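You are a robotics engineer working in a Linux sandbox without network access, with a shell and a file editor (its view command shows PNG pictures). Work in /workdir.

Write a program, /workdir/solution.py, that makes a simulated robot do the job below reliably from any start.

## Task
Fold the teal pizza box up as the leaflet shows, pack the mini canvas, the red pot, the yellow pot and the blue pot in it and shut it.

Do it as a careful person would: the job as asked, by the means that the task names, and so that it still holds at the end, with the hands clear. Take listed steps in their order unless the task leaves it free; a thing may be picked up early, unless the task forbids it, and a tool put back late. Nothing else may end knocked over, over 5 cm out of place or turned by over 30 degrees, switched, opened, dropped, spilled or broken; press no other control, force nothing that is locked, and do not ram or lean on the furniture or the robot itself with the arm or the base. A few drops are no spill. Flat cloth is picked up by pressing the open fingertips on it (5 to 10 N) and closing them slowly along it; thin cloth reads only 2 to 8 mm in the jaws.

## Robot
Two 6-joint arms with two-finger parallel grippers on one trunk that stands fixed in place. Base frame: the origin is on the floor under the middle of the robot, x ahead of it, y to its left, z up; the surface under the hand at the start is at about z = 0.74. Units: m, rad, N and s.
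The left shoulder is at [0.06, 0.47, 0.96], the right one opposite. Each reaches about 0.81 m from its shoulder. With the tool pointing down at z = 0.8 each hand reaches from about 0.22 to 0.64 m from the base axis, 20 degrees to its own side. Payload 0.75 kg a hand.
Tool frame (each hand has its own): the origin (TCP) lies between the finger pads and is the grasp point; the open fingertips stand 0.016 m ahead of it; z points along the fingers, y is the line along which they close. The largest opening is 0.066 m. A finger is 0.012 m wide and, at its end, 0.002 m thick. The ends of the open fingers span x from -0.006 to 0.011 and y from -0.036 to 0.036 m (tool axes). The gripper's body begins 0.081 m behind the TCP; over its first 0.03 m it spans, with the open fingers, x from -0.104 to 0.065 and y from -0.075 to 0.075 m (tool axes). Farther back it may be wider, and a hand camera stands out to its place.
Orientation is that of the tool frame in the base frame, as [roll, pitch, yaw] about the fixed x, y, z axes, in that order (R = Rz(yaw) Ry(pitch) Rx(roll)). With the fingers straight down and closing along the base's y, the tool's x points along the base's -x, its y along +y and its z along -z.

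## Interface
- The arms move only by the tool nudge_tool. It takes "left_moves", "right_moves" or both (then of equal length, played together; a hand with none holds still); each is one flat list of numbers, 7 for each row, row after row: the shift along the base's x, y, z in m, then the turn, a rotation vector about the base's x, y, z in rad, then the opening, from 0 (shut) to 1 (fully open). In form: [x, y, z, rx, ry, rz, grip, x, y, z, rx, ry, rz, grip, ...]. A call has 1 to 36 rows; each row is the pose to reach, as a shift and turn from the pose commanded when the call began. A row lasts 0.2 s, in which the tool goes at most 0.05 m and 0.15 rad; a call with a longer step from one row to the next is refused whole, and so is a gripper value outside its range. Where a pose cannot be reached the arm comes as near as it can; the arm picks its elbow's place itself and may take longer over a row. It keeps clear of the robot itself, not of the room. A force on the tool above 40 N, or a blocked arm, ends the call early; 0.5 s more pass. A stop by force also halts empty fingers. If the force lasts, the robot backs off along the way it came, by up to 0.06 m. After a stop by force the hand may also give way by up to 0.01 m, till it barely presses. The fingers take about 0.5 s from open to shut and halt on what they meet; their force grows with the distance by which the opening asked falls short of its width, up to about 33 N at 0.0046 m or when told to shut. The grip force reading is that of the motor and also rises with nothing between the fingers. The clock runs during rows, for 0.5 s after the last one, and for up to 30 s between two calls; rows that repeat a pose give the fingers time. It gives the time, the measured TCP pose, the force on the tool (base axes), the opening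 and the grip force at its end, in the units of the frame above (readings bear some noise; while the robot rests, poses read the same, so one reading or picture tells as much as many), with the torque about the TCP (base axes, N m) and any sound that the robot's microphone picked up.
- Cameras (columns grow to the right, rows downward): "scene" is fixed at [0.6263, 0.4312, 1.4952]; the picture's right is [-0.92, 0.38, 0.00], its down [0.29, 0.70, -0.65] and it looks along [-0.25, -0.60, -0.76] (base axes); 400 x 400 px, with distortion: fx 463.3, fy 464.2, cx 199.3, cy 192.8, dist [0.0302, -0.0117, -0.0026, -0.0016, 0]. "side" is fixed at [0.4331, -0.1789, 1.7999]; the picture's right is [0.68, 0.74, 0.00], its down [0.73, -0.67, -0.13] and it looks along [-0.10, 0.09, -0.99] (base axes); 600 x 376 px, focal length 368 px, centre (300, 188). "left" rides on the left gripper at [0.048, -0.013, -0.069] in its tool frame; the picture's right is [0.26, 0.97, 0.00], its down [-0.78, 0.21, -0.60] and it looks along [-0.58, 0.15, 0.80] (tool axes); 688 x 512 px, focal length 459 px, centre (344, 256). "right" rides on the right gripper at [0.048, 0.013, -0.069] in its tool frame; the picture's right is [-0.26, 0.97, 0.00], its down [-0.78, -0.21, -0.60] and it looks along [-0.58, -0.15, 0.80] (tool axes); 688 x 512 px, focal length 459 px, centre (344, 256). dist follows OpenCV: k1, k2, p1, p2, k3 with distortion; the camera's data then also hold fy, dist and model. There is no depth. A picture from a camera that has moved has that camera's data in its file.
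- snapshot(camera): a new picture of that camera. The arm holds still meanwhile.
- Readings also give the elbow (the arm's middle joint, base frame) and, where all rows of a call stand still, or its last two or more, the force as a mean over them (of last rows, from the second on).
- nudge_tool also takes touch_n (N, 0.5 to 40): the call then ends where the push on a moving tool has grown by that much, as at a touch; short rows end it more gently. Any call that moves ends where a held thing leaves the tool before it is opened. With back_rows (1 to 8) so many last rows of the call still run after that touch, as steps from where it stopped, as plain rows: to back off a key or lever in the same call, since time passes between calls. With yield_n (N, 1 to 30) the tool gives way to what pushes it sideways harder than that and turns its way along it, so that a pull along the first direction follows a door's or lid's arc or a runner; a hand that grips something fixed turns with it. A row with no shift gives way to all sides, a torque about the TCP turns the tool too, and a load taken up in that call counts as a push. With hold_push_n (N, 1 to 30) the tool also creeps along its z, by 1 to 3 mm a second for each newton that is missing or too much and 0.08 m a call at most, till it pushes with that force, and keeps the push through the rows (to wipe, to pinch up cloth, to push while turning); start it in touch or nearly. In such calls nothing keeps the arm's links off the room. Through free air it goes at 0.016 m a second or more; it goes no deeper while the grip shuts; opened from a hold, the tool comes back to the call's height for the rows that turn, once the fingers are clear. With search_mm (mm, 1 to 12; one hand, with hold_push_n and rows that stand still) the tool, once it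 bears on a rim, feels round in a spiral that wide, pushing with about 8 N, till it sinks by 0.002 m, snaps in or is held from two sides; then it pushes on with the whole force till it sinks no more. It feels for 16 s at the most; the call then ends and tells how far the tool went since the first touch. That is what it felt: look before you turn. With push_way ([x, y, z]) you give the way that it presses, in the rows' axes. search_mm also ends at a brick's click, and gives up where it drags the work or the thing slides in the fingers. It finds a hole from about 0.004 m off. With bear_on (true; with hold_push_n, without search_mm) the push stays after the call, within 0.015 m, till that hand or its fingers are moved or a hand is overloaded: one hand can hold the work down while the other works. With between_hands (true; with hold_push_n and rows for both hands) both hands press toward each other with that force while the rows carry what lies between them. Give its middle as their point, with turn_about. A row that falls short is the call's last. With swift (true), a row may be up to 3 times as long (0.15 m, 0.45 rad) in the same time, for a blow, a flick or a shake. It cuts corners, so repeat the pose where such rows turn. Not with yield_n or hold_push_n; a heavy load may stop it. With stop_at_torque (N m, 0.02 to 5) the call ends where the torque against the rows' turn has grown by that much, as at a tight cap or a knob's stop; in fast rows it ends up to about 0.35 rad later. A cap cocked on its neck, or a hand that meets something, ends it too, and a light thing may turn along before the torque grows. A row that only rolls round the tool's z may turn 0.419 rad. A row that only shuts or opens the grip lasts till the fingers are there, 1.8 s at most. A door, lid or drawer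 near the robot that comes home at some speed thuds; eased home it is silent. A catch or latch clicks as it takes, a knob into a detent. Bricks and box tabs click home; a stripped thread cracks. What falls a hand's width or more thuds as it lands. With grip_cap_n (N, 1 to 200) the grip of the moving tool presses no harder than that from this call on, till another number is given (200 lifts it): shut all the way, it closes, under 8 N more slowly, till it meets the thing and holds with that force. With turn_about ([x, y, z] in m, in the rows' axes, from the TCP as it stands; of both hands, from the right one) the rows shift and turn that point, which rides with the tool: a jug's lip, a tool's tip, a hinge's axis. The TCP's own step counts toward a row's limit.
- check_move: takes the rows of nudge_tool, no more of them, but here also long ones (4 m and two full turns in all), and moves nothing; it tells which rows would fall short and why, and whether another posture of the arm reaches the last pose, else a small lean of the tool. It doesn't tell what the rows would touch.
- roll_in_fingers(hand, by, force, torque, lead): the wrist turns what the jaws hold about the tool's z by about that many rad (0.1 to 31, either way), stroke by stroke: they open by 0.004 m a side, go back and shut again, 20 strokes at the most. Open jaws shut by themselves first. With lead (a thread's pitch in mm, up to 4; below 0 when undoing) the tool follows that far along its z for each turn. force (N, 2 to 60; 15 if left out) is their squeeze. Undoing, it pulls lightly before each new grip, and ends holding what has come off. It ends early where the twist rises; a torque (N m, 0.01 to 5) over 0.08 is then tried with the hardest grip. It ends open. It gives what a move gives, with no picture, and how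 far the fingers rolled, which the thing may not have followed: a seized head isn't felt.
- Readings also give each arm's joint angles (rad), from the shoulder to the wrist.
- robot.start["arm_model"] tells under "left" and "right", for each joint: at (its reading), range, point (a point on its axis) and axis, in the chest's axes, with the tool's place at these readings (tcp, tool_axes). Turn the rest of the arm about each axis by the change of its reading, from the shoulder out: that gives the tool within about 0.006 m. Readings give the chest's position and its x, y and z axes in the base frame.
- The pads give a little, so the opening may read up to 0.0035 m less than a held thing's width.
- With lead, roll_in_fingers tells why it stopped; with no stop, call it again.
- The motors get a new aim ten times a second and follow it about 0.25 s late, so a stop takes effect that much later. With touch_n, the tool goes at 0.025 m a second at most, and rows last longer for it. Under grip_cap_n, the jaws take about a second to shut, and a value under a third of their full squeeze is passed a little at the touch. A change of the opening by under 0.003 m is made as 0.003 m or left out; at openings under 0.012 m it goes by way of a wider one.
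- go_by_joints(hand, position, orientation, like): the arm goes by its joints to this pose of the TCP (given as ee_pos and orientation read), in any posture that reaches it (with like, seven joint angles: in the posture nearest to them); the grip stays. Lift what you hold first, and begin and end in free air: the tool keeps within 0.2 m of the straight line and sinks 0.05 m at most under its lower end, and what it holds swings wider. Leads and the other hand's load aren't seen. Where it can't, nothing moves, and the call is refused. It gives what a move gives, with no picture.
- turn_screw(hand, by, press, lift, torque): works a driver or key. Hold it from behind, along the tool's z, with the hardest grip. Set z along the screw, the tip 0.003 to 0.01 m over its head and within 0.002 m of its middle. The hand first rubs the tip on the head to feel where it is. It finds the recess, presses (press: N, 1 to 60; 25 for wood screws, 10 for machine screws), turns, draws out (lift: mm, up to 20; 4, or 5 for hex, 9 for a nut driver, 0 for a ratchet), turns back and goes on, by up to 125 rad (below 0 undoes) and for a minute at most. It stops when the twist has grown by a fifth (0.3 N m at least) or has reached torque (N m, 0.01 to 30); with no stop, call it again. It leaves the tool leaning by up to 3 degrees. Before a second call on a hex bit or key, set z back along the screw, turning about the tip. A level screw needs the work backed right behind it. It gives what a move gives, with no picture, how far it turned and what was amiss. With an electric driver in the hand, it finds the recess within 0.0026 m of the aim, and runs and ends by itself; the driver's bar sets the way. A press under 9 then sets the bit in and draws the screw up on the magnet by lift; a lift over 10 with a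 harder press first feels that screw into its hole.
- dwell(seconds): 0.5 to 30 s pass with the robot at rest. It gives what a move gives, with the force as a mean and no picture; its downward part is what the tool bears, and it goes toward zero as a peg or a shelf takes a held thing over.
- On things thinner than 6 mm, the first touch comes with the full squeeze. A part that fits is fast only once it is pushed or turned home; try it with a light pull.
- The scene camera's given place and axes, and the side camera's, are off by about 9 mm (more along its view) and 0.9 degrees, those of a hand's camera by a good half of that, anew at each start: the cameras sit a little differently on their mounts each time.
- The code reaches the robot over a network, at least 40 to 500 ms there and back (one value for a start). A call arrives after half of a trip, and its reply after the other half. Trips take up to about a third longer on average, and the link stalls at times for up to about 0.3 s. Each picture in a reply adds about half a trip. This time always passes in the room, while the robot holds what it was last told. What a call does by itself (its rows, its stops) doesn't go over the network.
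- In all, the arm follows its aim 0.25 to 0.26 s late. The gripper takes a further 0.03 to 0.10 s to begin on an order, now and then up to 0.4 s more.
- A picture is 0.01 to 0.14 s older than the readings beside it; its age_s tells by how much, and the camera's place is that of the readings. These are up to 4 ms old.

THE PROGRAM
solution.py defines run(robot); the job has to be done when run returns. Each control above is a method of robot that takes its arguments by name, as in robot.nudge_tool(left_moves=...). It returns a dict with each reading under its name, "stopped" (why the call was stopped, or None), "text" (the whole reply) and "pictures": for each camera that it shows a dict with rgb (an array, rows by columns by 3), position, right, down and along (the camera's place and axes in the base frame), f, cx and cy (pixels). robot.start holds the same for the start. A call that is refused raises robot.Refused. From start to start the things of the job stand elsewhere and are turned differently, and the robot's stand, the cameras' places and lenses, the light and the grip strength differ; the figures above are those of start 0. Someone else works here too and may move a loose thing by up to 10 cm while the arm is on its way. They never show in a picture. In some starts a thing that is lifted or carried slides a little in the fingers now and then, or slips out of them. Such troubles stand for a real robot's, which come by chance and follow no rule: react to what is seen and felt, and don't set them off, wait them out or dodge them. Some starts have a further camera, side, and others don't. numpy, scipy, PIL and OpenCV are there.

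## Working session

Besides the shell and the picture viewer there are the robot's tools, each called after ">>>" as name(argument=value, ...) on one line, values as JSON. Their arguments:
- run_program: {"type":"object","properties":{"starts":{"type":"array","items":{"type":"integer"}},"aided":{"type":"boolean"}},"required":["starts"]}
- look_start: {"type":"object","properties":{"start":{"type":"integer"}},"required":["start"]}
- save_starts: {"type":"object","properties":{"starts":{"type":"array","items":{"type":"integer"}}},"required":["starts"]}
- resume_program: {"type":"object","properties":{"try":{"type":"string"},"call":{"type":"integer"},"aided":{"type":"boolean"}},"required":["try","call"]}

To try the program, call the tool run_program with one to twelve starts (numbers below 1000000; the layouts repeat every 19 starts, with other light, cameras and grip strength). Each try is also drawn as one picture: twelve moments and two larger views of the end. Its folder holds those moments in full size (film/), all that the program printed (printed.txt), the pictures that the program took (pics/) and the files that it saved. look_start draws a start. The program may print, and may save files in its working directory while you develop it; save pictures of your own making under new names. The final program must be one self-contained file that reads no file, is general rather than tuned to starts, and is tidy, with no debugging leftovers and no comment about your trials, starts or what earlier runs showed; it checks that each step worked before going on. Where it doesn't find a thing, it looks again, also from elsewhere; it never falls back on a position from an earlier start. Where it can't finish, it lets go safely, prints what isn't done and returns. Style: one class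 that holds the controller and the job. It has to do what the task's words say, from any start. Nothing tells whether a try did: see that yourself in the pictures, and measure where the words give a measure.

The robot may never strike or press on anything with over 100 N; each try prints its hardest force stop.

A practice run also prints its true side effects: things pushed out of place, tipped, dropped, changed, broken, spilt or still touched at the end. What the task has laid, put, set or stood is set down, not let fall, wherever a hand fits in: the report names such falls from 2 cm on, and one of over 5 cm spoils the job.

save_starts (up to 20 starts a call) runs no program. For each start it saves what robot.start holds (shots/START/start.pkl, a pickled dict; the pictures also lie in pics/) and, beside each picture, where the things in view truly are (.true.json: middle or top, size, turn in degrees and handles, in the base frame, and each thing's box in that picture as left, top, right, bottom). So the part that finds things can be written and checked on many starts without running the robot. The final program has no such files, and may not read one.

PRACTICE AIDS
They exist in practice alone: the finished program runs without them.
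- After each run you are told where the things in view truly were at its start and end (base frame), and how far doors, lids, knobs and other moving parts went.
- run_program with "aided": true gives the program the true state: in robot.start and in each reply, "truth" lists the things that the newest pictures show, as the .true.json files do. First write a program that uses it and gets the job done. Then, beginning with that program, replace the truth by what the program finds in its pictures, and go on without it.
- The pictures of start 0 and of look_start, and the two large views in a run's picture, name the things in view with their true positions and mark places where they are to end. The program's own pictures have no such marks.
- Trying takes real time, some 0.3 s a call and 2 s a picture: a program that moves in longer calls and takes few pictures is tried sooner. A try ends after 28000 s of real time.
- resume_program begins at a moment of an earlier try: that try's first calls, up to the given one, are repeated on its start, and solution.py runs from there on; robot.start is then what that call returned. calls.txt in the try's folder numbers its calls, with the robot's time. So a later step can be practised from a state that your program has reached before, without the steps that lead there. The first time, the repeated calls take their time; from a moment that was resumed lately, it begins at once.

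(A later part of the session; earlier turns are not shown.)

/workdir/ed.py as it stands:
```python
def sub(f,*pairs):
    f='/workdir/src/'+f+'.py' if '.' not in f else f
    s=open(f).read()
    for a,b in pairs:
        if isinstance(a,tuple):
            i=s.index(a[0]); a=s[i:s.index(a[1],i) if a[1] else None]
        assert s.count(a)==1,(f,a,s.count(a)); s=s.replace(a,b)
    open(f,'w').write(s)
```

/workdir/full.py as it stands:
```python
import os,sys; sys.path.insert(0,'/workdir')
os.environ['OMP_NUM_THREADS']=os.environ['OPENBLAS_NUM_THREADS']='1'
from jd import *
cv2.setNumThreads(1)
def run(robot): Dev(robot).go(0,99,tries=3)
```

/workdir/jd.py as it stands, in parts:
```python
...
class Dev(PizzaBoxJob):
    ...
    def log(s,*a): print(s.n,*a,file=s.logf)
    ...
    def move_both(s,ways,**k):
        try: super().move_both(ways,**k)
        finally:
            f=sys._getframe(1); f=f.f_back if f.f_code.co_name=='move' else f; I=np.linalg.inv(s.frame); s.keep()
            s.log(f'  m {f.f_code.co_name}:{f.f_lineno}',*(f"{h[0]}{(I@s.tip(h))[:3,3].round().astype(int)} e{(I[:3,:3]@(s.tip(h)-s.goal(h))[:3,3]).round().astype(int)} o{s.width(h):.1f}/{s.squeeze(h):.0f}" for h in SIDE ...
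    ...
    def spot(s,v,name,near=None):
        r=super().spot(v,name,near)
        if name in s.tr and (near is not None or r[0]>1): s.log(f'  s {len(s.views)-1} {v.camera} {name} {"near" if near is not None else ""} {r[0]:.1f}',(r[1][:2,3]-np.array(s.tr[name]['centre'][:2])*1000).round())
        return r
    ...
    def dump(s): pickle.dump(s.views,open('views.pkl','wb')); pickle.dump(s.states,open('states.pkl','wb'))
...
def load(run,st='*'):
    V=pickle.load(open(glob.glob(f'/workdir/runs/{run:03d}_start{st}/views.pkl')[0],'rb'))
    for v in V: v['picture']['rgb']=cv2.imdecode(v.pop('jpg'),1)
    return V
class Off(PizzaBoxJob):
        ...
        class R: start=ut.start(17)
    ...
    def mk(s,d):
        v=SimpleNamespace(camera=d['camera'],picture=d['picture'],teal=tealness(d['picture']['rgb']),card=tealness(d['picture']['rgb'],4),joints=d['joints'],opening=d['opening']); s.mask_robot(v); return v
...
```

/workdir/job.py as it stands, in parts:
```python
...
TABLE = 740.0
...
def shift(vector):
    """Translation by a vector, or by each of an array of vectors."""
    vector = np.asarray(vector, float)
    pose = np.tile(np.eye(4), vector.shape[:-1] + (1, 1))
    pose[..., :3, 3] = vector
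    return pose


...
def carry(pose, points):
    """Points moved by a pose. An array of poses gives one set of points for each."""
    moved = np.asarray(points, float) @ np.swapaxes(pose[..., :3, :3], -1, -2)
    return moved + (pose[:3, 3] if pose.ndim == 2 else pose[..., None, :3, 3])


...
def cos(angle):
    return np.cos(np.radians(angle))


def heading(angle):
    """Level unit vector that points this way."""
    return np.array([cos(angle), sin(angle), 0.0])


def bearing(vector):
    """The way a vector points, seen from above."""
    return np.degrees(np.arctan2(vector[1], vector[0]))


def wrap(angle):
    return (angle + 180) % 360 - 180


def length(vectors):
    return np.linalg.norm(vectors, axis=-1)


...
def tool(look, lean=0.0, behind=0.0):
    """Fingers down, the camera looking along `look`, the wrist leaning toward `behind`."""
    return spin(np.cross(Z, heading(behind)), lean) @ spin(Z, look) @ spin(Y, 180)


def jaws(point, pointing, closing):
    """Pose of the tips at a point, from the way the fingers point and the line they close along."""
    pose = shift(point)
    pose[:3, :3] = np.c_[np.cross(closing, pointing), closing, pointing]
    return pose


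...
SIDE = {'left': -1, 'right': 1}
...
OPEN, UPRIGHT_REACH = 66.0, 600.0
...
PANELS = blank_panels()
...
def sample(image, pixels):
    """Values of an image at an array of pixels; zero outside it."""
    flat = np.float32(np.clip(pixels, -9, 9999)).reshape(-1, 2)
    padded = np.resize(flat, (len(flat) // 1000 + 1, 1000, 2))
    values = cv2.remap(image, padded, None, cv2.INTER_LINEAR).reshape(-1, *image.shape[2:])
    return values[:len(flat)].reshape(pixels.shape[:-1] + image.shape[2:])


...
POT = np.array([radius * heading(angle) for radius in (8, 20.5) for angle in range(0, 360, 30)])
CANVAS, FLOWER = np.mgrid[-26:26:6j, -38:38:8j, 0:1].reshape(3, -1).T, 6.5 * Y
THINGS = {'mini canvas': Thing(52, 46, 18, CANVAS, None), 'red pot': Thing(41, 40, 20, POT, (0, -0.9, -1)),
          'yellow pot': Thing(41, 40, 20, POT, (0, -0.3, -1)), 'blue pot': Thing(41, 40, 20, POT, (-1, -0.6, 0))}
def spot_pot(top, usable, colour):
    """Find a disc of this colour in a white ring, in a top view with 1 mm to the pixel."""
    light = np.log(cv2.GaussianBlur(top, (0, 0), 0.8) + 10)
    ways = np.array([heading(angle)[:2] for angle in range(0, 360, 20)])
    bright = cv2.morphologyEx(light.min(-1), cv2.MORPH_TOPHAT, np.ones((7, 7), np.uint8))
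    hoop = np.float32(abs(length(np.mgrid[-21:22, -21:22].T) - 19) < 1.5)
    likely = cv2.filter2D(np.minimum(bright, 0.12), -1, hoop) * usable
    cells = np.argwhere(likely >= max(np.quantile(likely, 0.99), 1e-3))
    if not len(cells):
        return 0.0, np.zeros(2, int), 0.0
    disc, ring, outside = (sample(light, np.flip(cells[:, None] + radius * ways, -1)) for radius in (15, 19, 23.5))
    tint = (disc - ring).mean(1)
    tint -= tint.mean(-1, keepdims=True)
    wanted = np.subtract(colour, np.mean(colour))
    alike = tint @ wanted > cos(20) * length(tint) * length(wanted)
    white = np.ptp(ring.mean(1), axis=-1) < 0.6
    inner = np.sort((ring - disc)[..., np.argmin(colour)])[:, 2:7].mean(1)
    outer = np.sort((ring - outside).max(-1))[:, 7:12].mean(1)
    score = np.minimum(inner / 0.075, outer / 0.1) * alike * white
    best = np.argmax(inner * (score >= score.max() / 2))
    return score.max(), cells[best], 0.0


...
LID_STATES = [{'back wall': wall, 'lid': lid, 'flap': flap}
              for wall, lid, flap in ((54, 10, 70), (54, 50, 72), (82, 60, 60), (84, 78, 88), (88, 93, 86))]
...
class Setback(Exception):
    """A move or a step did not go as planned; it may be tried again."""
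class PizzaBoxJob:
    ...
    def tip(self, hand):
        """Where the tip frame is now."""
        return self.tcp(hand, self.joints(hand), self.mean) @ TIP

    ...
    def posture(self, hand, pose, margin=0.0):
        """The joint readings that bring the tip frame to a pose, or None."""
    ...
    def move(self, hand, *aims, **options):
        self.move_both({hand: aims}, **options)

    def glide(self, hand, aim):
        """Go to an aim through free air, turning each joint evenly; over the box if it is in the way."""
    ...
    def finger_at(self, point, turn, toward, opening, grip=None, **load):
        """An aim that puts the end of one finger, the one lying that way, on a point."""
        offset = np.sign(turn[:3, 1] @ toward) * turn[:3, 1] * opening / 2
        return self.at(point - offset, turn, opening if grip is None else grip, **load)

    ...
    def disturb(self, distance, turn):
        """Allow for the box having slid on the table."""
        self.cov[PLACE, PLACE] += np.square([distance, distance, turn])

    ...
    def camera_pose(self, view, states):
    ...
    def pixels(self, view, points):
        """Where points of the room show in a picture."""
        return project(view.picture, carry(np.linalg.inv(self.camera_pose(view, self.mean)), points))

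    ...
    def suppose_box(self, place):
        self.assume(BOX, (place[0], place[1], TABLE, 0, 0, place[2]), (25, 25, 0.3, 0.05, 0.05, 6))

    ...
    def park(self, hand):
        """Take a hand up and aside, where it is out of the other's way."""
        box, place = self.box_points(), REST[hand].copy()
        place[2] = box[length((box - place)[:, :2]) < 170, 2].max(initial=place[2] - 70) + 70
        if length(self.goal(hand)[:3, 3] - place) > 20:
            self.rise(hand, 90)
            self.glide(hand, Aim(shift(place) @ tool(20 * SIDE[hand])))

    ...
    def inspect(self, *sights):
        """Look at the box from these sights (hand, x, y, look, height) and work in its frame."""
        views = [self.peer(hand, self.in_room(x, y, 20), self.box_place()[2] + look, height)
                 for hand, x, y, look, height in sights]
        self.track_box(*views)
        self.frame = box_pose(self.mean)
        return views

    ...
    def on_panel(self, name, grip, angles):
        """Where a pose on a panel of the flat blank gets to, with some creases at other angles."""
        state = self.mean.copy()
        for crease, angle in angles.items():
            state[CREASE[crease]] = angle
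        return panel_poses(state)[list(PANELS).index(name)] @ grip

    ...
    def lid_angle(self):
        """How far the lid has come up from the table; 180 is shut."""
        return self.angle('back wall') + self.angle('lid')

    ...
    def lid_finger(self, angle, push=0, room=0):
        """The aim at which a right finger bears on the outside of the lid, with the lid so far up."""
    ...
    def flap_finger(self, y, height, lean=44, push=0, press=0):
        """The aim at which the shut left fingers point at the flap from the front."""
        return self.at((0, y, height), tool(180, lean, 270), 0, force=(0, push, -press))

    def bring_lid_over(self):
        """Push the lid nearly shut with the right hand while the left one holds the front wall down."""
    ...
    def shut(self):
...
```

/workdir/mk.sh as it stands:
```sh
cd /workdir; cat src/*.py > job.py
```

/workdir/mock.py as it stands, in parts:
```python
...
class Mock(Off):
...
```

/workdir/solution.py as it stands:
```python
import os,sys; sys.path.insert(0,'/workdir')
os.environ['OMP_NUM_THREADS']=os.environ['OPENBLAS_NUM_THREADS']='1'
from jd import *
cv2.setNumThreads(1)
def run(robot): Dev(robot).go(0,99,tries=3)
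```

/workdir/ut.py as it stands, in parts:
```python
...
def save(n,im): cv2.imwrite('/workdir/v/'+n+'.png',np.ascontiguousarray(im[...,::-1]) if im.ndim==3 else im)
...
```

```bash
cd /workdir && cat > t3.py <<'E'
from mock import *
s=Mock()
for name,hand,st,leans in (('right front ear','left',FOR_FRONT,(0,4,8,12,16)),('left front ear','left',FOR_FRONT,(0,4,8,12,16)),('right back ear','right',FOR_FRONT,(10,5,0))):
  for off in ((0,0,0),(-10,0,0),(0,10,3),(-8,-8,-3)):
    s.suppose_box(np.add(st,off))
    side = PANELS[name].parent
    x, y = PANELS[side].outward[0], PANELS[name].outward[1]
    def aim(angle, opening, lift=0):
        pointing = -x * X * cos(lean) + y * Y * sin(lean)
        grip = jaws((x * (SIDE_HINGE + 32), y * (EAR_HINGE + 42), 0), pointing, y * Z)
        return Aim(shift(lift * Z) @ s.on_panel(name, grip, {side: 90, name: angle}), opening)
    out=[]
    for lean in leans:
        def m(a,l):
            q=s.posture(hand,aim(a,0,l).pose,-9)
            if q is None: return 'X'
            d=np.minimum(q-JOINT_LOW,JOINT_HIGH-q); return f'{d.argmin()}:{d.min():.2f}'
        out.append(f"{lean}: "+' '.join(m(a,l) for a,l in ((-35,70),(-35,0),(-20,70),(-20,45),(-20,0),(0,70),(150,0))))
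    print(name,off); print('   '+'\n   '.join(out[::2]))
E
python t3.py | head -36
```

```text
right front ear (0, 0, 0)
   0: 5:0.03 5:0.03 5:0.07 5:0.07 5:0.07 5:0.46 1:0.45
   8: 5:0.02 5:0.02 5:0.05 5:0.05 5:0.05 5:0.39 1:0.53
   16: 5:0.01 5:0.00 5:0.04 5:0.04 5:0.03 5:0.35 4:0.56
right front ear (-10, 0, 0)
   0: 5:0.06 5:0.06 5:0.05 5:0.05 5:0.05 5:0.44 1:0.46
   8: 5:0.04 5:0.03 5:0.03 5:0.03 5:0.03 5:0.37 1:0.55
   16: 5:0.03 5:0.02 5:0.02 5:0.02 5:0.02 5:0.33 4:0.55
right front ear (0, 10, 3)
   0: 5:0.10 5:0.10 5:0.01 5:0.01 5:0.01 5:0.40 1:0.47
   8: 5:0.07 5:0.07 5:-0.00 5:-0.00 5:-0.00 5:0.34 1:0.55
   16: 5:0.06 5:0.05 5:-0.01 5:-0.01 5:-0.01 5:0.30 4:0.54
right front ear (-8, -8, -3)
   0: 5:-0.01 5:-0.01 5:0.12 5:0.12 5:0.12 5:0.50 1:0.44
   8: 5:-0.02 5:-0.02 5:0.09 5:0.09 5:0.09 5:0.43 1:0.53
   16: 5:-0.03 5:-0.03 5:0.08 5:0.07 5:0.07 5:0.39 4:0.56
left front ear (0, 0, 0)
   0: 1:0.34 1:0.25 1:0.39 1:0.36 1:0.30 1:0.44 1:0.16
   8: 1:0.31 1:0.23 1:0.32 1:0.30 1:0.24 1:0.34 1:0.21
   16: 1:0.27 1:0.19 1:0.24 1:0.22 1:0.16 1:0.20 1:0.24
left front ear (-10, 0, 0)
   0: 1:0.38 1:0.29 1:0.42 1:0.39 1:0.33 1:0.47 1:0.20
   8: 1:0.35 1:0.26 1:0.36 1:0.33 1:0.27 1:0.37 1:0.24
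   16: 1:0.31 1:0.22 1:0.28 1:0.26 1:0.20 1:0.25 1:0.27
left front ear (0, 10, 3)
   0: 1:0.41 1:0.32 1:0.45 1:0.42 1:0.36 1:0.50 1:0.23
   8: 1:0.38 1:0.29 1:0.39 1:0.36 1:0.30 1:0.40 1:0.27
   16: 1:0.34 1:0.25 1:0.32 1:0.29 1:0.23 1:0.29 1:0.30
left front ear (-8, -8, -3)
   0: 1:0.29 1:0.22 1:0.35 1:0.32 1:0.26 1:0.40 1:0.12
   8: 1:0.27 1:0.19 1:0.28 1:0.26 1:0.20 1:0.30 1:0.17
   16: 1:0.23 1:0.15 1:0.19 1:0.17 1:0.12 1:0.13 1:0.20
right back ear (0, 0, 0)
   10: 5:-0.05 5:-0.05 5:0.11 5:0.11 5:0.10 5:0.43 4:0.61
   0: 5:-0.04 5:-0.04 5:0.15 5:0.15 5:0.15 5:0.54 1:0.60
right back ear (-10, 0, 0)
```

```bash
cd /workdir && cp -r src v/src_086 && python - <<'E'
from ed import sub
sub('f_fold',
("""        start = self.angle(name)
        self.glide(hand, aim(start, 50, 70))
        self.move(hand, aim(start, 50))""","""        start = max(self.angle(name), -12)
        self.glide(hand, aim(start, 58, 70))
        self.move(hand, aim(start, 58))"""),
("np.interp(angle, (127, 152), (0, 9)))","np.interp(angle, (127, 152), (0, press)))"),
("""        hand, outward = 'right', PANELS[name].outward

        def aim(angle, push=0, press=0, room=0):""","""        hand, outward = 'right', PANELS[name].outward
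        press = 7 if name == 'right side' else 10

        def aim(angle, push=0, press=0, room=0):"""))
sub('a_head',
("""    wanted = np.subtract(colour, np.mean(colour))
    alike = tint @ wanted > cos(20) * length(tint) * length(wanted)
    white = np.ptp(ring.mean(1), axis=-1) < 0.6
""","""    colours = [thing.colour for thing in THINGS.values() if thing.colour]
    hues = colours - np.mean(colours, 1, keepdims=True)
    likeness = tint @ (hues.T / length(hues)) / (length(tint)[:, None] + 1e-9)
    alike = (likeness.argmax(1) == colours.index(colour)) & (likeness.max(1) > cos(36))
    white = np.ptp(ring.mean(1), axis=-1) < 0.75
"""))
sub('g_end',
(("    def bring_lid_over(self):","    def shut(self):"),'''    def bring_lid_over(self):
        """Push the lid over with the right hand while the left fingers lie on the front wall."""
        ajar = self.lid_angle() > 100
        self.park('right')
        self.glide('left', self.flap_finger(-135, 80, 56))
        self.move('left', self.flap_finger(-73, 61, 56), self.flap_finger(-73, 52, 56, press=7), step=10)
        self.arms['left'].busy, self.suspicions = True, LID_STATES
        if ajar:
            self.glide('right', self.lid_finger(130, room=60))
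        else:
            self.glide('right', self.finger_at((0, 331, 202), tool(180, 45, 90), -Y, OPEN))
            self.move('right', self.finger_at((0, 356, 97), tool(180, 58, 90), -Y, OPEN), self.lid_finger(20))
            self.move('right', *(self.lid_finger(angle, 1) for angle in (45, 70, 90, 110)), step=12)
        self.move('right', self.lid_finger(130, 1), self.lid_finger(148, 2), step=12)
        self.move('left', self.flap_finger(-75, 57, 56), self.flap_finger(-122, 76, 56), step=15)

    def lid_is_propped(self):
        """Whether the flap stands on the front wall and keeps the lid from going down."""
        return carry(np.linalg.inv(self.frame), self.tip('right')[:3, 3])[2] > 69

    def tuck_flap(self):
        """Push the flap in by its edge, and let it slide down the finger into the box."""
        for y, height, angle, push in ((-108, 82, 156, 2), (-91, 80, 156, 2), (-65, 58, 157, 2), (-70, 58, 168, 3),
                                       (-80, 58, 175, 5)):
            self.move_both({'left': [self.flap_finger(y, height, push=1)], 'right': [self.lid_finger(angle, push)]},
                           step=6)
        for y in (-70, -60, -50):
            if self.lid_is_propped():
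                self.move('left', self.flap_finger(y, 58, push=2), step=5, wait=2)
        propped = self.lid_is_propped()
        self.move('left', self.flap_finger(-110, 64), self.flap_finger(-140, 90), step=10)
        self.arms['left'].busy = False
        if propped:
            raise Setback('the flap has not gone in')

'''),
("self.disturb(5, 2)\n        self.inspect(('right', 0, 0, -120, 180)","self.disturb(8, 3)\n        self.inspect(('right', 0, 0, -120, 180)"))
E
sh mk.sh; python mock.py | grep -E "shut|ears|sides|\["; cat > potev2.py <<'E'
from jd import *
import sys,job,importlib.util
sp=importlib.util.spec_from_file_location('old','v/job_086.py'); old=importlib.util.module_from_spec(sp); sp.loader.exec_module(old)
new=job.spot_pot; R=[]
for run,sts in ((86,(142,143,144,148,150,151,152,155,156,164,166)),(80,(133,134,135,136,137,138,139,141,145))):
    for st in sts:
        V=load(run,st); o=Off()
        for i,d in enumerate(V):
            if d['camera'] not in SIDE or not any(k in d['title'] for k in('things','room','packing the yellow','packing the blue')): continue
            o.mean=d['mean']; o.cov=d['cov']; v=o.mk(d); cam=o.camera_pose(v,o.mean)
            for name in list(THINGS)[1:]:
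                if name not in V[-1]['truth']: continue
                c=np.array(d['truth'].get(name,next(w['truth'][name] for w in V if name in w['truth']))['centre'])*1000; c[2]=TABLE+20
                both=[]
                def f(*a):
                    both.extend([old.spot_pot(*a),new(*a)]); return both[1]
                job.spot_pot=f; o.spot(v,name)
                px=o.pixels(v,c+21*np.array([X,-X,Y,-Y])); vis=sample(v.free,px).min()>.9 and length(c-cam[:3,3])<540
                R.append((name,st,i,vis,[(b[0],length(b[1]+(190,-280)-c[:2])) for b in both]))
for name in list(THINGS)[1:]:
    for k in(0,1):
        L=[(st,i,vis,*r[k]) for n,st,i,vis,r in R if n==name]
        print(name,k,'hit',sum(vis and sc>1 and e<45 for _,_,vis,sc,e in L),'of',sum(l[2] for l in L),'false',' '.join(f'{st}/{i}:{sc:.1f}' for st,i,vis,sc,e in L if e>=45 and sc>.8))
E
cat v/src_086/[a-g]_*.py > v/job_086.py; time python potev2.py
```

```text
raising the sides           l rows   74 margins [2.16 0.44 0.83 2.48 0.72 1.51] leaf 316 beam 128 xmax 566 zbody 67
raising the sides           r rows  245 margins [1.97 0.2  0.62 1.76 0.47 2.06] leaf 74 beam -3 xmax 600 zbody 18
turning the front ears in   l rows  202 margins [1.98 0.16 0.49 3.05 0.71 0.23] leaf 265 beam 34 xmax 556 zbody 129
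turning the front ears in   r rows  126 margins [1.98 0.56 1.11 2.02 0.45 0.27] leaf 139 beam 19 xmax 459 zbody 59
locking the front wall      l rows  195 margins [2.09 0.39 0.69 1.11 0.44 1.81] leaf 286 beam 52 xmax 530 zbody 44
locking the front wall      r rows  162 margins [1.98 0.52 1.04 2.15 0.44 0.41] leaf 136 beam 19 xmax 463 zbody 59
turning the back ears in    l rows   67 margins [2.11 0.36 0.84 3.05 0.87 2.13] leaf 274 beam 113 xmax 507 zbody 118
turning the back ears in    r rows  203 margins [2.04 0.39 0.9  2.37 0.61 0.22] leaf 128 beam 22 xmax 571 zbody 109
raising the lid             l rows   59 margins [2.11 0.37 0.94 2.24 0.76 2.13] leaf 274 beam 105 xmax 555 zbody 59
raising the lid             r rows  107 margins [2.12 0.43 0.35 1.72 0.28 1.88] leaf 90 beam 89 xmax 505 zbody 184
folding the wings           l rows    9 margins [2.22 0.38 0.95 2.75 0.84 2.49] leaf 276 beam 140 xmax 546 zbody 96
folding the wings           r rows  134 margins [1.4  0.67 0.64 1.87 0.4  1.96] leaf -22 beam 72 xmax 634 zbody 167
folding the flap            l rows    9 margins [2.21 0.37 0.94 2.78 0.85 2.47] leaf 274 beam 139 xmax 545 zbody 98
folding the flap            r rows   66 margins [2.15 0.41 0.45 1.36 0.07 1.79] leaf 41 beam 24 xmax 467 zbody 104
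packing the mini canvas     l rows  109 margins [2.06 0.19 0.53 3.05 0.74 2.05] leaf 258 beam 81 xmax 680 zbody 101
packing the mini canvas     r rows   17 margins [2.17 0.91 1.2  2.86 0.49 2.04] leaf 194 beam 115 xmax 459 zbody 273
packing the red pot         l rows   72 margins [2.2  0.06 0.34 2.82 0.28 2.  ] leaf 219 beam 111 xmax 561 zbody 82
packing the yellow pot      l rows   59 margins [2.22 0.15 0.44 3.05 0.68 2.04] leaf 236 beam 90 xmax 541 zbody 101
packing the blue pot        l rows   57 margins [2.16 0.38 0.79 3.05 0.53 2.05] leaf 297 beam 6 xmax 513 zbody 101
shutting the box            l rows  155 margins [2.2  0.37 0.78 1.76 0.81 2.05] leaf 274 beam 122 xmax 567 zbody 44
shutting the box            r rows  116 margins [2.07 0.56 0.45 1.32 0.47 1.54] leaf 11 beam 1 xmax 500 zbody 32
['Pm:l0', 'Pr:l15', 'Py:l0', 'Pb:l0']
red pot 0 hit 183 of 187 false 143/30:0.8 143/130:1.8 143/143:1.5 143/156:1.6 164/96:0.8 135/32:1.0 138/70:0.9 138/73:1.0
red pot 1 hit 182 of 187 false 143/30:0.8 143/102:1.4 143/116:1.5 143/130:1.8 143/143:1.5 143/156:1.6 164/96:0.8 135/32:1.0 138/70:0.9 138/73:1.0
yellow pot 0 hit 208 of 224 false 143/28:11.0 152/25:0.9 152/27:0.8 152/78:0.8 156/21:3.6 156/25:2.4 156/78:0.9 156/88:11.3 166/76:0.9 134/69:1.2 141/21:1.1 141/77:1.2 145/27:5.6
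yellow pot 1 hit 214 of 224 false 143/28:11.0 143/94:1.1 143/145:1.2 143/158:1.2 152/25:0.9 152/27:0.8 152/78:0.8 156/28:1.0 156/29:1.0 166/76:0.9 134/69:1.2 141/21:1.1 141/77:1.2 145/27:4.0
blue pot 0 hit 152 of 179 false 143/96:0.9 143/101:1.0 143/132:0.8 143/155:0.9 144/73:1.0 148/79:0.9 150/67:0.9 150/72:0.9 134/74:0.9 135/82:0.9
blue pot 1 hit 170 of 179 false 142/27:1.0 143/86:0.9 143/98:0.9 143/101:1.0 143/139:0.9 144/73:1.0 148/23:0.9 148/76:0.8 148/79:0.9 148/80:1.0 150/21:1.0 150/67:0.9 150/70:0.9 150/72:0.9 151/71:0.9 152/78:0.9 152/81:0.9 152/83:0.8 155/85:1.1 155/89:1.3 156/23:0.9 164/92:1.1 166/76:0.9 133/24:1.1 133/27:1.0 134/73:0.8 134/74:0.9 135/82:0.9 135/85:1.0 135/87:1.0 138/73:0.8 139/75:0.9 139/78:1.0 139/82:0.8 141/77:0.9
real	2m40.365s
user	2m41.122s
sys	0m2.049s
```

```bash
cd /workdir && cat > t3.py <<'E'
from jd import *
import job,inspect
src=inspect.getsource(job.spot_pot).replace("    return score.max(), cells[best], 0.0","    print('  tint',tint[best].round(2),length(tint[best]).round(2),np.degrees(np.arccos(likeness[best])).round(),'in/out',inner[best].round(2),outer[best].round(2),end=' ')\n    return score.max(), cells[best], 0.0")
exec(src,job.__dict__)
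for run,st,L in ((86,143,((28,'yellow'),(94,'yellow'),(130,'red'),(102,'red'),(92,'blue'),(93,'blue'))),(86,156,((21,'yellow'),(88,'yellow'),(28,'yellow'))),(80,145,((27,'yellow'),)),(86,155,((85,'blue'),(89,'blue'))),(86,164,((92,'blue'),)),(80,133,((24,'blue'),)),(86,150,((21,'blue'),))):
    V=load(run,st); o=Off()
    for i,c in L:
        d=V[i]; o.mean=d['mean']; o.cov=d['cov']; v=o.mk(d); sc,p=o.spot(v,c+' pot')
        print(st,i,c,round(float(sc),1),p[:2,3].round(),{k[0]:int(length(np.array(t['centre'][:2])*1000-p[:2,3])) for k,t in V[min(i+2,len(V)-1)]['truth'].items() if k in THINGS})
E
python t3.py
```

```text
  tint [ 1.33 -0.08 -1.24] 1.82 [ 22.  16. 170.] in/out 2.48 0.85 143 28 yellow 11.0 [496. 260.] {'m': 149, 'r': 3, 'y': 95, 'b': 186}
  tint [ 0.12  0.03 -0.15] 0.2 [ 35.   3. 177.] in/out 0.12 0.08 143 94 yellow 1.1 [369.  41.] {'m': 39, 'r': 96, 'y': 89, 'b': 39}
  tint [ 0.07 -0.05 -0.02] 0.08 [ 19.  57. 130.] in/out 0.13 0.22 143 130 red 1.8 [404.  53.] {'m': 53, 'r': 82, 'y': 54, 'b': 21}
  tint [ 0.04 -0.04 -0.01] 0.06 [ 28.  65. 121.] in/out 0.2 0.14 143 102 red 1.4 [381.  60.] {'m': 56, 'r': 101, 'y': 77, 'b': 16}
  tint [-0.18 -0.24  0.42] 0.52 [120. 158.  28.] in/out 0.99 1.37 143 92 blue 13.2 [388.  72.] {'m': 68, 'r': 107, 'y': 73, 'b': 5}
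  tint [-0.18 -0.21  0.39] 0.48 [123. 161.  26.] in/out 0.92 1.24 143 93 blue 12.3 [391.  72.] {'m': 68, 'r': 105, 'y': 70, 'b': 2}
  tint [ 0.13  0.03 -0.16] 0.21 [ 35.   3. 176.] in/out 0.25 0.84 156 21 yellow 3.4 [444. 250.] {'m': 166, 'r': 110, 'y': 2, 'b': 145}
  tint [ 0.47  0.27 -0.74] 0.92 [ 46.   8. 165.] in/out 0.73 2.0 156 88 yellow 9.7 [451.  46.] {'m': 87, 'r': 68, 'y': 2, 'b': 68}
  tint [ 0.11  0.08 -0.19] 0.23 [ 50.  12. 162.] in/out 0.09 0.08 156 28 yellow 1.0 [604. 301.] {'m': 1, 'r': 128, 'y': 166, 'b': 226}
  tint [ 0.74 -0.07 -0.67] 1.0 [ 20.  18. 168.] in/out 0.3 1.14 145 27 yellow 4.0 [381. -20.] {'m': 237, 'r': 228, 'y': 204, 'b': 104}
  tint [-0.09  0.04  0.05] 0.11 [178. 140.  33.] in/out 0.08 1.11 155 85 blue 1.1 [ 210. -261.] {'m': 310, 'r': 329, 'y': 397, 'b': 599}
  tint [-0.11  0.05  0.06] 0.14 [179. 141.  32.] in/out 0.09 0.16 155 89 blue 1.3 [419. -52.] {'m': 67, 'r': 35, 'y': 106, 'b': 312}
  tint [-0.19  0.07  0.12] 0.24 [175. 147.  27.] in/out 0.09 0.07 164 92 blue 1.1 [ 445. -135.] {'m': 150, 'r': 108, 'y': 185, 'b': 327}
  tint [-0.03 -0.07  0.1 ] 0.12 [113. 151.  36.] in/out 0.08 0.26 133 24 blue 1.1 [589. -80.] {'m': 79, 'r': 190, 'y': 276, 'b': 152}
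  tint [-0.06 -0.06  0.11] 0.14 [126. 164.  22.] in/out 0.1 0.09 150 21 blue 1.0 [578. 326.] {'m': 30, 'r': 145, 'y': 224, 'b': 312}
```

```bash
cd /workdir && cat > t3.py <<'E'
from jd import *
import job
R=[]
def feat(top,usable,colour):
    light = np.log(cv2.GaussianBlur(top, (0, 0), 0.8) + 10)
    ways = np.array([heading(angle)[:2] for angle in range(0, 360, 20)])
    cells=np.argwhere(np.ones((25,25)))+130-12
    disc, ring, outside = (sample(light, np.flip(cells[:, None] + radius * ways, -1)) for radius in (15, 19, 23.5))
    inner = np.sort((ring - disc)[..., np.argmin(colour)])[:, 2:7].mean(1)
    outer = np.sort((ring - outside).max(-1))[:, 7:12].mean(1)
    b=inner.argmax(); t=(disc-ring).mean(1)[b]
    if usable[tuple(cells[b])]: R.append((nm,st,i,t[0]-t[1],t[1]-t[2],inner[b],outer[b],np.ptp(ring[b].mean(0))))
    return 0,np.zeros(2,int),0
job.spot_pot=feat
for run,sts in ((86,(142,143,144,148,149,150,151,152,155,156,164,166)),(80,(133,134,135,136,137,138,139,140,141,145,146,147)),(76,(115,116,118,119,120,121,126,127))):
    for st in sts:
        V=load(run,st); o=Off()
        for i,d in enumerate(V):
            if d['camera'] not in SIDE or not any(k in d['title'] for k in('things','room','packing')): continue
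            o.mean=d['mean']; o.cov=d['cov']; v=None
            for nm in list(THINGS)[1:]:
                if nm not in d['fresh']: continue
                v=v or o.mk(d); c=np.array(d['truth'][nm]['centre'])*1000; c[2]=TABLE+20
                if sample(v.free,o.pixels(v,c+21*np.array([X,-X,Y,-Y]))).min()>.9: o.spot(v,nm,c)
pickle.dump(R,open('v/tints.pkl','wb'))
im=np.full((600,600,3),255,np.uint8); P=lambda a,b:(int(250+a*130),int(330-b*130))
for k in range(-2,3): cv2.line(im,P(k,-3),P(k,3),(200,200,200)); cv2.line(im,P(-3,k),P(3,k),(200,200,200))
for nm,st,i,a,b,inn,out,w in R:
    if inn>.075 and out>.1: cv2.circle(im,P(a,b),2,{'r':(255,0,0),'y':(200,160,0),'b':(0,0,255)}[nm[0]],-1)
ut.save('a',im); print(len(R),np.quantile([r[-1] for r in R if r[5]>.075 and r[6]>.1],[.5,.9,.99,1]))
E
python t3.py
```

```text
1065 [0.1353 0.31   0.5814 0.6193]
```

View /workdir/v/a.png

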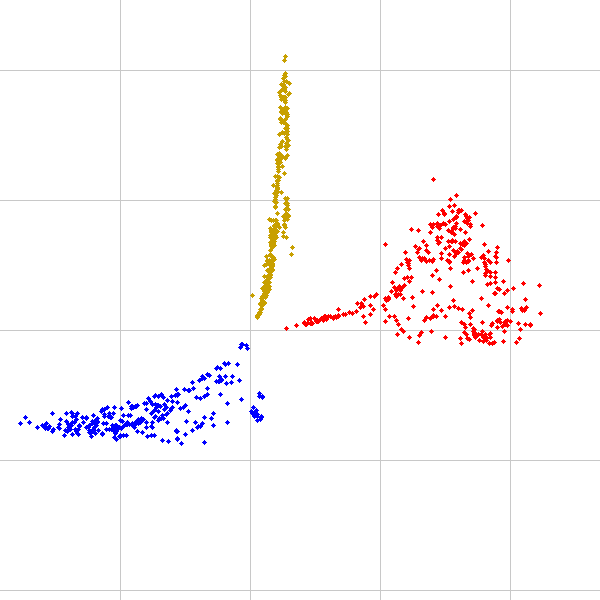

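```bash
cd /workdir && python - <<'E'
from ed import sub
sub('a_head',
(("    tint = (disc - ring).mean(1)\n","    white = np.ptp"),"""    tint = -np.diff((disc - ring).mean(1))
    alike = (abs(wrap(bearing(tint.T) - colour.hue)) < colour.spread) & (length(tint) > 0.18)
"""),
("axis=-1) < 0.75","axis=-1) < 0.7"),
("(ring - disc)[..., np.argmin(colour)]","(ring - disc)[..., colour.darkest]"),
(("# The things to pack, in their order","POT = np.array"),"""# A paint against the white rim of its pot: its hue, as the bearing of (log red / green, log green /
# blue), how far that varies with the light, and its darkest channel.
Paint = namedtuple('Paint', 'hue spread darkest')
# The things to pack, in their order: width, the opening read when it is held, height, points that
# cover it, and a pot's paint.
Thing = namedtuple('Thing', 'width grip height points colour')
"""),
(("THINGS = {","\n\ndef spot_pot"),"""THINGS = {'mini canvas': Thing(52, 46, 18, CANVAS, None),
          'red pot': Thing(41, 40, 20, POT, Paint(17, 30, 2)),
          'yellow pot': Thing(41, 40, 20, POT, Paint(75, 18, 2)),
          'blue pot': Thing(41, 40, 20, POT, Paint(243, 46, 0))}
"""))
E
sh mk.sh; sed -i 's/both.extend(\[old.spot_pot(\*a),new(\*a)\])/both.extend([new(*a)]*2)/; s/for k in(0,1):/for k in(1,):/' potev2.py; python potev2.py; cp full.py solution.py
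```

```text
red pot 1 hit 183 of 187 false 143/130:1.0 135/32:1.0
yellow pot 1 hit 211 of 224 false 152/27:0.8 156/28:1.0 156/29:1.0 166/76:0.9 134/69:1.2 141/77:1.2
blue pot 1 hit 166 of 179 false 148/79:0.9 148/80:1.0 150/21:1.0 150/67:0.9 150/70:0.9 150/72:0.9 134/73:0.8 134/74:0.9 135/82:0.9 138/73:0.8 139/78:1.0
```

>>> run_program(starts=[150,167,168,169,170,171,172,173,174,175,176,177], aided=true)

```text
start 150: the program ran to its end; ended at 1387 s after 621 calls; force stops 0; side effects: none; picture: runs/087_start150/film.png
truly, at the start (base frame, m): teal pizza box middle [0.408, -0.032, 0.741], turned 177.0 degrees; mini canvas middle [0.551, 0.341, 0.749], turned -136.0 degrees; teal pizza box inside top [0.408, -0.034, 0.743], turned 177.0 degrees; red pot middle [0.433, 0.311, 0.75], turned -96.0 degrees; yellow pot middle [0.379, 0.222, 0.75], turned -60.0 degrees; blue pot middle [0.285, 0.218, 0.75], turned -122.0 degrees; teal pizza box right side middle [0.296, -0.026, 0.741], turned to 0.0 degrees (shut 90.0, open 0.0); teal pizza box right front ear middle [0.303, 0.091, 0.741], turned to -0.0 degrees (shut 90.0, open 0.0); teal pizza box right back ear middle [0.289, -0.142, 0.741], turned to 0.0 degrees (shut 90.0, open 0.0); teal pizza box front wall middle [0.415, 0.085, 0.741], turned to -0.0 degrees (shut 90.0, open 0.0); teal pizza box back wall middle [0.401, -0.15, 0.741], turned to -0.0 degrees (shut 90.0, open 0.0); teal pizza box wall top middle [0.416, 0.113, 0.741], turned to -0.0 degrees (shut 90.0, open 0.0); teal pizza box inner wall middle [0.418, 0.142, 0.741], turned to 0.0 degrees (shut 90.0, open 0.0); teal pizza box left side middle [0.52, -0.039, 0.741], turned to 0.0 degrees (shut 90.0, open 0.0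); teal pizza box right lid wing middle [0.292, -0.259, 0.741], turned to 0.0 degrees (shut 90.0, open 0.0); teal pizza box left front ear middle [0.527, 0.078, 0.741], turned to -0.0 degrees (shut 90.0, open 0.0)
truly, at the end (base frame, m): teal pizza box middle [0.394, -0.011, 0.741], turned 165.0 degrees; mini canvas middle [0.359, -0.031, 0.752], turned 165.0 degrees; teal pizza box inside top [0.393, -0.012, 0.743], turned 165.0 degrees; red pot middle [0.42, -0.051, 0.753], turned -163.0 degrees; yellow pot middle [0.437, 0.019, 0.753], turned -127.0 degrees; blue pot middle [0.371, 0.039, 0.753], turned -179.0 degrees; teal pizza box back wall middle [0.37, -0.1, 0.767], turned to 87.7 degrees (shut 90.0, open 0.0); teal pizza box right front ear middle [0.361, 0.09, 0.767], turned to 89.6 degrees (shut 90.0, open 0.0); teal pizza box right back ear middle [0.315, -0.081, 0.767], turned to 89.6 degrees (shut 90.0, open 0.0); teal pizza box wall top middle [0.416, 0.075, 0.793], turned to 85.3 degrees (shut 90.0, open 0.0); teal pizza box left back ear middle [0.427, -0.111, 0.767], turned to 89.6 degrees (shut 90.0, open 0.0); teal pizza box front wall middle [0.417, 0.078, 0.767], turned to 89.5 degrees (shut 90.0, open 0.0); teal pizza box inner wall middle [0.415, 0.071, 0.768], turned to 93.9 degrees (shut 90.0, open 0.0); teal pizza box lid flap middle [0.414, 0.067, 0.765], turned to 85.3 degrees (shut 90.0, open 0.0); teal pizza box lid middle [0.392, -0.017, 0.789], turned to 94.5 degrees (shut 90.0, open 0.0); teal pizza box right side middle [0.31, 0.012, 0.767], turned to 89.7 degrees (shut 90.0, open 0.0)
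truly, parts that move: teal pizza box right side turns from 90 (shut) to 0 (open) degrees: 0 at the start, 0 to 150.7 on the way, 89.7 at the end; teal pizza box right front ear turns from 90 (shut) to 0 (open) degrees: -0 at the start, -37.5 to 149.1 on the way, 89.6 at the end; teal pizza box right back ear turns from 90 (shut) to 0 (open) degrees: 0 at the start, -38 to 150.1 on the way, 89.6 at the end; teal pizza box front wall turns from 90 (shut) to 0 (open) degrees: -0 at the start, -0.1 to 90.6 on the way, 89.5 at the end; teal pizza box back wall turns from 90 (shut) to 0 (open) degrees: -0 at the start, -1.1 to 90.5 on the way, 87.7 at the end; teal pizza box wall top turns from 90 (shut) to 0 (open) degrees: -0 at the start, -0.5 to 98.3 on the way, 85.3 at the end; teal pizza box inner wall turns from 90 (shut) to 0 (open) degrees: 0 at the start, 0 to 109.8 on the way, 93.9 at the end; teal pizza box left side turns from 90 (shut) to 0 (open) degrees: 0 at the start, 0 to 148.3 on the way, 89.7 at the end
[] | 394,-11,165 Rs=90 Rfe=90 Rbe=90 Lbe=90 fw=90 top=85 iw=94 bw=88 lid=94 flap=85

start 167: the program ran to its end; ended at 1159 s after 620 calls; force stops 0; side effects: none; picture: runs/087_start167/film.png
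truly, at the start (base frame, m): teal pizza box middle [0.418, -0.084, 0.741], turned -149.0 degrees; mini canvas middle [0.359, 0.278, 0.749], turned 108.0 degrees; teal pizza box inside top [0.418, -0.086, 0.743], turned -149.0 degrees; red pot middle [0.536, 0.221, 0.75], turned 100.0 degrees; yellow pot middle [0.606, 0.325, 0.75], turned 141.0 degrees; blue pot middle [0.448, 0.252, 0.75], turned 18.0 degrees; teal pizza box front wall middle [0.357, 0.016, 0.741], turned to -0.0 degrees (shut 90.0, open 0.0); teal pizza box wall top middle [0.342, 0.041, 0.741], turned to -0.0 degrees (shut 90.0, open 0.0); teal pizza box right front ear middle [0.261, -0.041, 0.741], turned to -0.0 degrees (shut 90.0, open 0.0); teal pizza box inner wall middle [0.328, 0.065, 0.741], turned to 0.0 degrees (shut 90.0, open 0.0); teal pizza box right side middle [0.321, -0.142, 0.741], turned to 0.0 degrees (shut 90.0, open 0.0); teal pizza box left front ear middle [0.453, 0.074, 0.741], turned to -0.0 degrees (shut 90.0, open 0.0); teal pizza box left side middle [0.514, -0.027, 0.741], turned to 0.0 degrees (shut 90.0, open 0.0); teal pizza box back wall middle [0.478, -0.185, 0.741], turned to -0.0 degrees (shut 90.0, open 0.0); teal pizza box right back ear middle [0.382, -0.242, 0.741], turned to 0.0 degrees (shut 90.0, open 0.0); teal pizza box left back ear middle [0.574, -0.127, 0.741], turned to 0.0 degrees (shut 90.0, open 0.0)
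truly, at the end (base frame, m): teal pizza box middle [0.391, -0.008, 0.741], turned 166.0 degrees; mini canvas middle [0.358, -0.029, 0.752], turned -15.0 degrees; teal pizza box inside top [0.391, -0.009, 0.743], turned 166.0 degrees; red pot middle [0.418, -0.052, 0.753], turned 36.0 degrees; yellow pot middle [0.432, 0.02, 0.753], turned 51.0 degrees; blue pot middle [0.369, 0.042, 0.753], turned -58.0 degrees; teal pizza box back wall middle [0.369, -0.097, 0.767], turned to 87.7 degrees (shut 90.0, open 0.0); teal pizza box right front ear middle [0.358, 0.092, 0.767], turned to 89.6 degrees (shut 90.0, open 0.0); teal pizza box right back ear middle [0.313, -0.079, 0.767], turned to 89.6 degrees (shut 90.0, open 0.0); teal pizza box wall top middle [0.413, 0.078, 0.793], turned to 85.8 degrees (shut 90.0, open 0.0); teal pizza box left back ear middle [0.426, -0.108, 0.767], turned to 89.6 degrees (shut 90.0, open 0.0); teal pizza box front wall middle [0.414, 0.081, 0.767], turned to 89.5 degrees (shut 90.0, open 0.0); teal pizza box inner wall middle [0.413, 0.074, 0.768], turned to 93.3 degrees (shut 90.0, open 0.0); teal pizza box lid flap middle [0.411, 0.07, 0.765], turned to 85.3 degrees (shut 90.0, open 0.0); teal pizza box lid middle [0.39, -0.014, 0.789], turned to 94.5 degrees (shut 90.0, open 0.0); teal pizza box right side middle [0.308, 0.014, 0.767], turned to 89.7 degrees (shut 90.0, open 0.0)
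truly, parts that move: teal pizza box front wall turns from 90 (shut) to 0 (open) degrees: -0 at the start, -0 to 90.6 on the way, 89.5 at the end; teal pizza box wall top turns from 90 (shut) to 0 (open) degrees: -0 at the start, -0.4 to 98.2 on the way, 85.8 at the end; teal pizza box right front ear turns from 90 (shut) to 0 (open) degrees: -0 at the start, -42.7 to 148.7 on the way, 89.6 at the end; teal pizza box inner wall turns from 90 (shut) to 0 (open) degrees: 0 at the start, 0 to 109.1 on the way, 93.3 at the end; teal pizza box right side turns from 90 (shut) to 0 (open) degrees: 0 at the start, 0 to 152.2 on the way, 89.7 at the end; teal pizza box left front ear turns from 90 (shut) to 0 (open) degrees: -0 at the start, -23.2 to 148.5 on the way, 89.6 at the end; teal pizza box left side turns from 90 (shut) to 0 (open) degrees: 0 at the start, 0 to 146.3 on the way, 89.7 at the end; teal pizza box back wall turns from 90 (shut) to 0 (open) degrees: -0 at the start, -0.9 to 90.5 on the way, 87.7 at the end
[] | 391,-8,166 Rs=90 Rfe=90 Rbe=90 Lbe=90 fw=90 top=86 iw=93 bw=88 lid=94 flap=85

start 168: the program ran to its end; ended at 1268 s after 671 calls; force stops 0; side effects: none; picture: runs/087_start168/film.png
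truly, at the start (base frame, m): teal pizza box middle [0.351, -0.183, 0.741], turned 171.0 degrees; mini canvas middle [0.61, 0.157, 0.749], turned -81.0 degrees; teal pizza box inside top [0.351, -0.185, 0.743], turned 171.0 degrees; red pot middle [0.446, 0.144, 0.75], turned -176.0 degrees; yellow pot middle [0.581, 0.01, 0.75], turned -164.0 degrees; blue pot middle [0.569, -0.136, 0.75], turned 5.0 degrees; leaflet middle [0.596, -0.457, 0.873], turned -117.0 degrees; teal pizza box left back ear middle [0.445, -0.315, 0.741], turned to 0.0 degrees (shut 90.0, open 0.0); teal pizza box left lid wing middle [0.417, -0.428, 0.741], turned to 0.0 degrees (shut 90.0, open 0.0); teal pizza box inner wall middle [0.377, -0.011, 0.741], turned to 0.0 degrees (shut 90.0, open 0.0); teal pizza box left side middle [0.462, -0.2, 0.741], turned to 0.0 degrees (shut 90.0, open 0.0); teal pizza box back wall middle [0.334, -0.299, 0.741], turned to -0.0 degrees (shut 90.0, open 0.0); teal pizza box wall top middle [0.373, -0.039, 0.741], turned to -0.0 degrees (shut 90.0, open 0.0); teal pizza box lid middle [0.317, -0.41, 0.741], turned to 0.0 degrees (shut 90.0, open 0.0); teal pizza box front wall middle [0.369, -0.067, 0.741], turned to -0.0 degrees (shut 90.0, open 0.0); teal pizza box right front ear middle [0.258, -0.05, 0.741], turned to -0.0 degrees (shut 90.0, open 0.0)
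truly, at the end (base frame, m): teal pizza box middle [0.395, -0.007, 0.741], turned 165.0 degrees; mini canvas middle [0.36, -0.028, 0.752], turned 168.0 degrees; teal pizza box inside top [0.394, -0.008, 0.743], turned 165.0 degrees; red pot middle [0.42, -0.05, 0.753], turned 135.0 degrees; yellow pot middle [0.435, 0.025, 0.753], turned 133.0 degrees; blue pot middle [0.37, 0.042, 0.753], turned 48.0 degrees; teal pizza box back wall middle [0.371, -0.096, 0.767], turned to 88.3 degrees (shut 90.0, open 0.0); teal pizza box right front ear middle [0.362, 0.093, 0.767], turned to 89.6 degrees (shut 90.0, open 0.0); teal pizza box wall top middle [0.417, 0.079, 0.793], turned to 89.1 degrees (shut 90.0, open 0.0); teal pizza box left back ear middle [0.429, -0.107, 0.767], turned to 89.5 degrees (shut 90.0, open 0.0); teal pizza box front wall middle [0.418, 0.082, 0.767], turned to 89.4 degrees (shut 90.0, open 0.0); teal pizza box inner wall middle [0.416, 0.075, 0.767], turned to 90.1 degrees (shut 90.0, open 0.0); teal pizza box lid flap middle [0.415, 0.071, 0.765], turned to 85.9 degrees (shut 90.0, open 0.0); teal pizza box lid middle [0.393, -0.013, 0.789], turned to 93.9 degrees (shut 90.0, open 0.0); teal pizza box right side middle [0.311, 0.015, 0.767], turned to 89.6 degrees (shut 90.0, open 0.0); teal pizza box right lid wing middle [0.314, 0.011, 0.769], turned to 88.0 degrees (shut 90.0, open 0.0)
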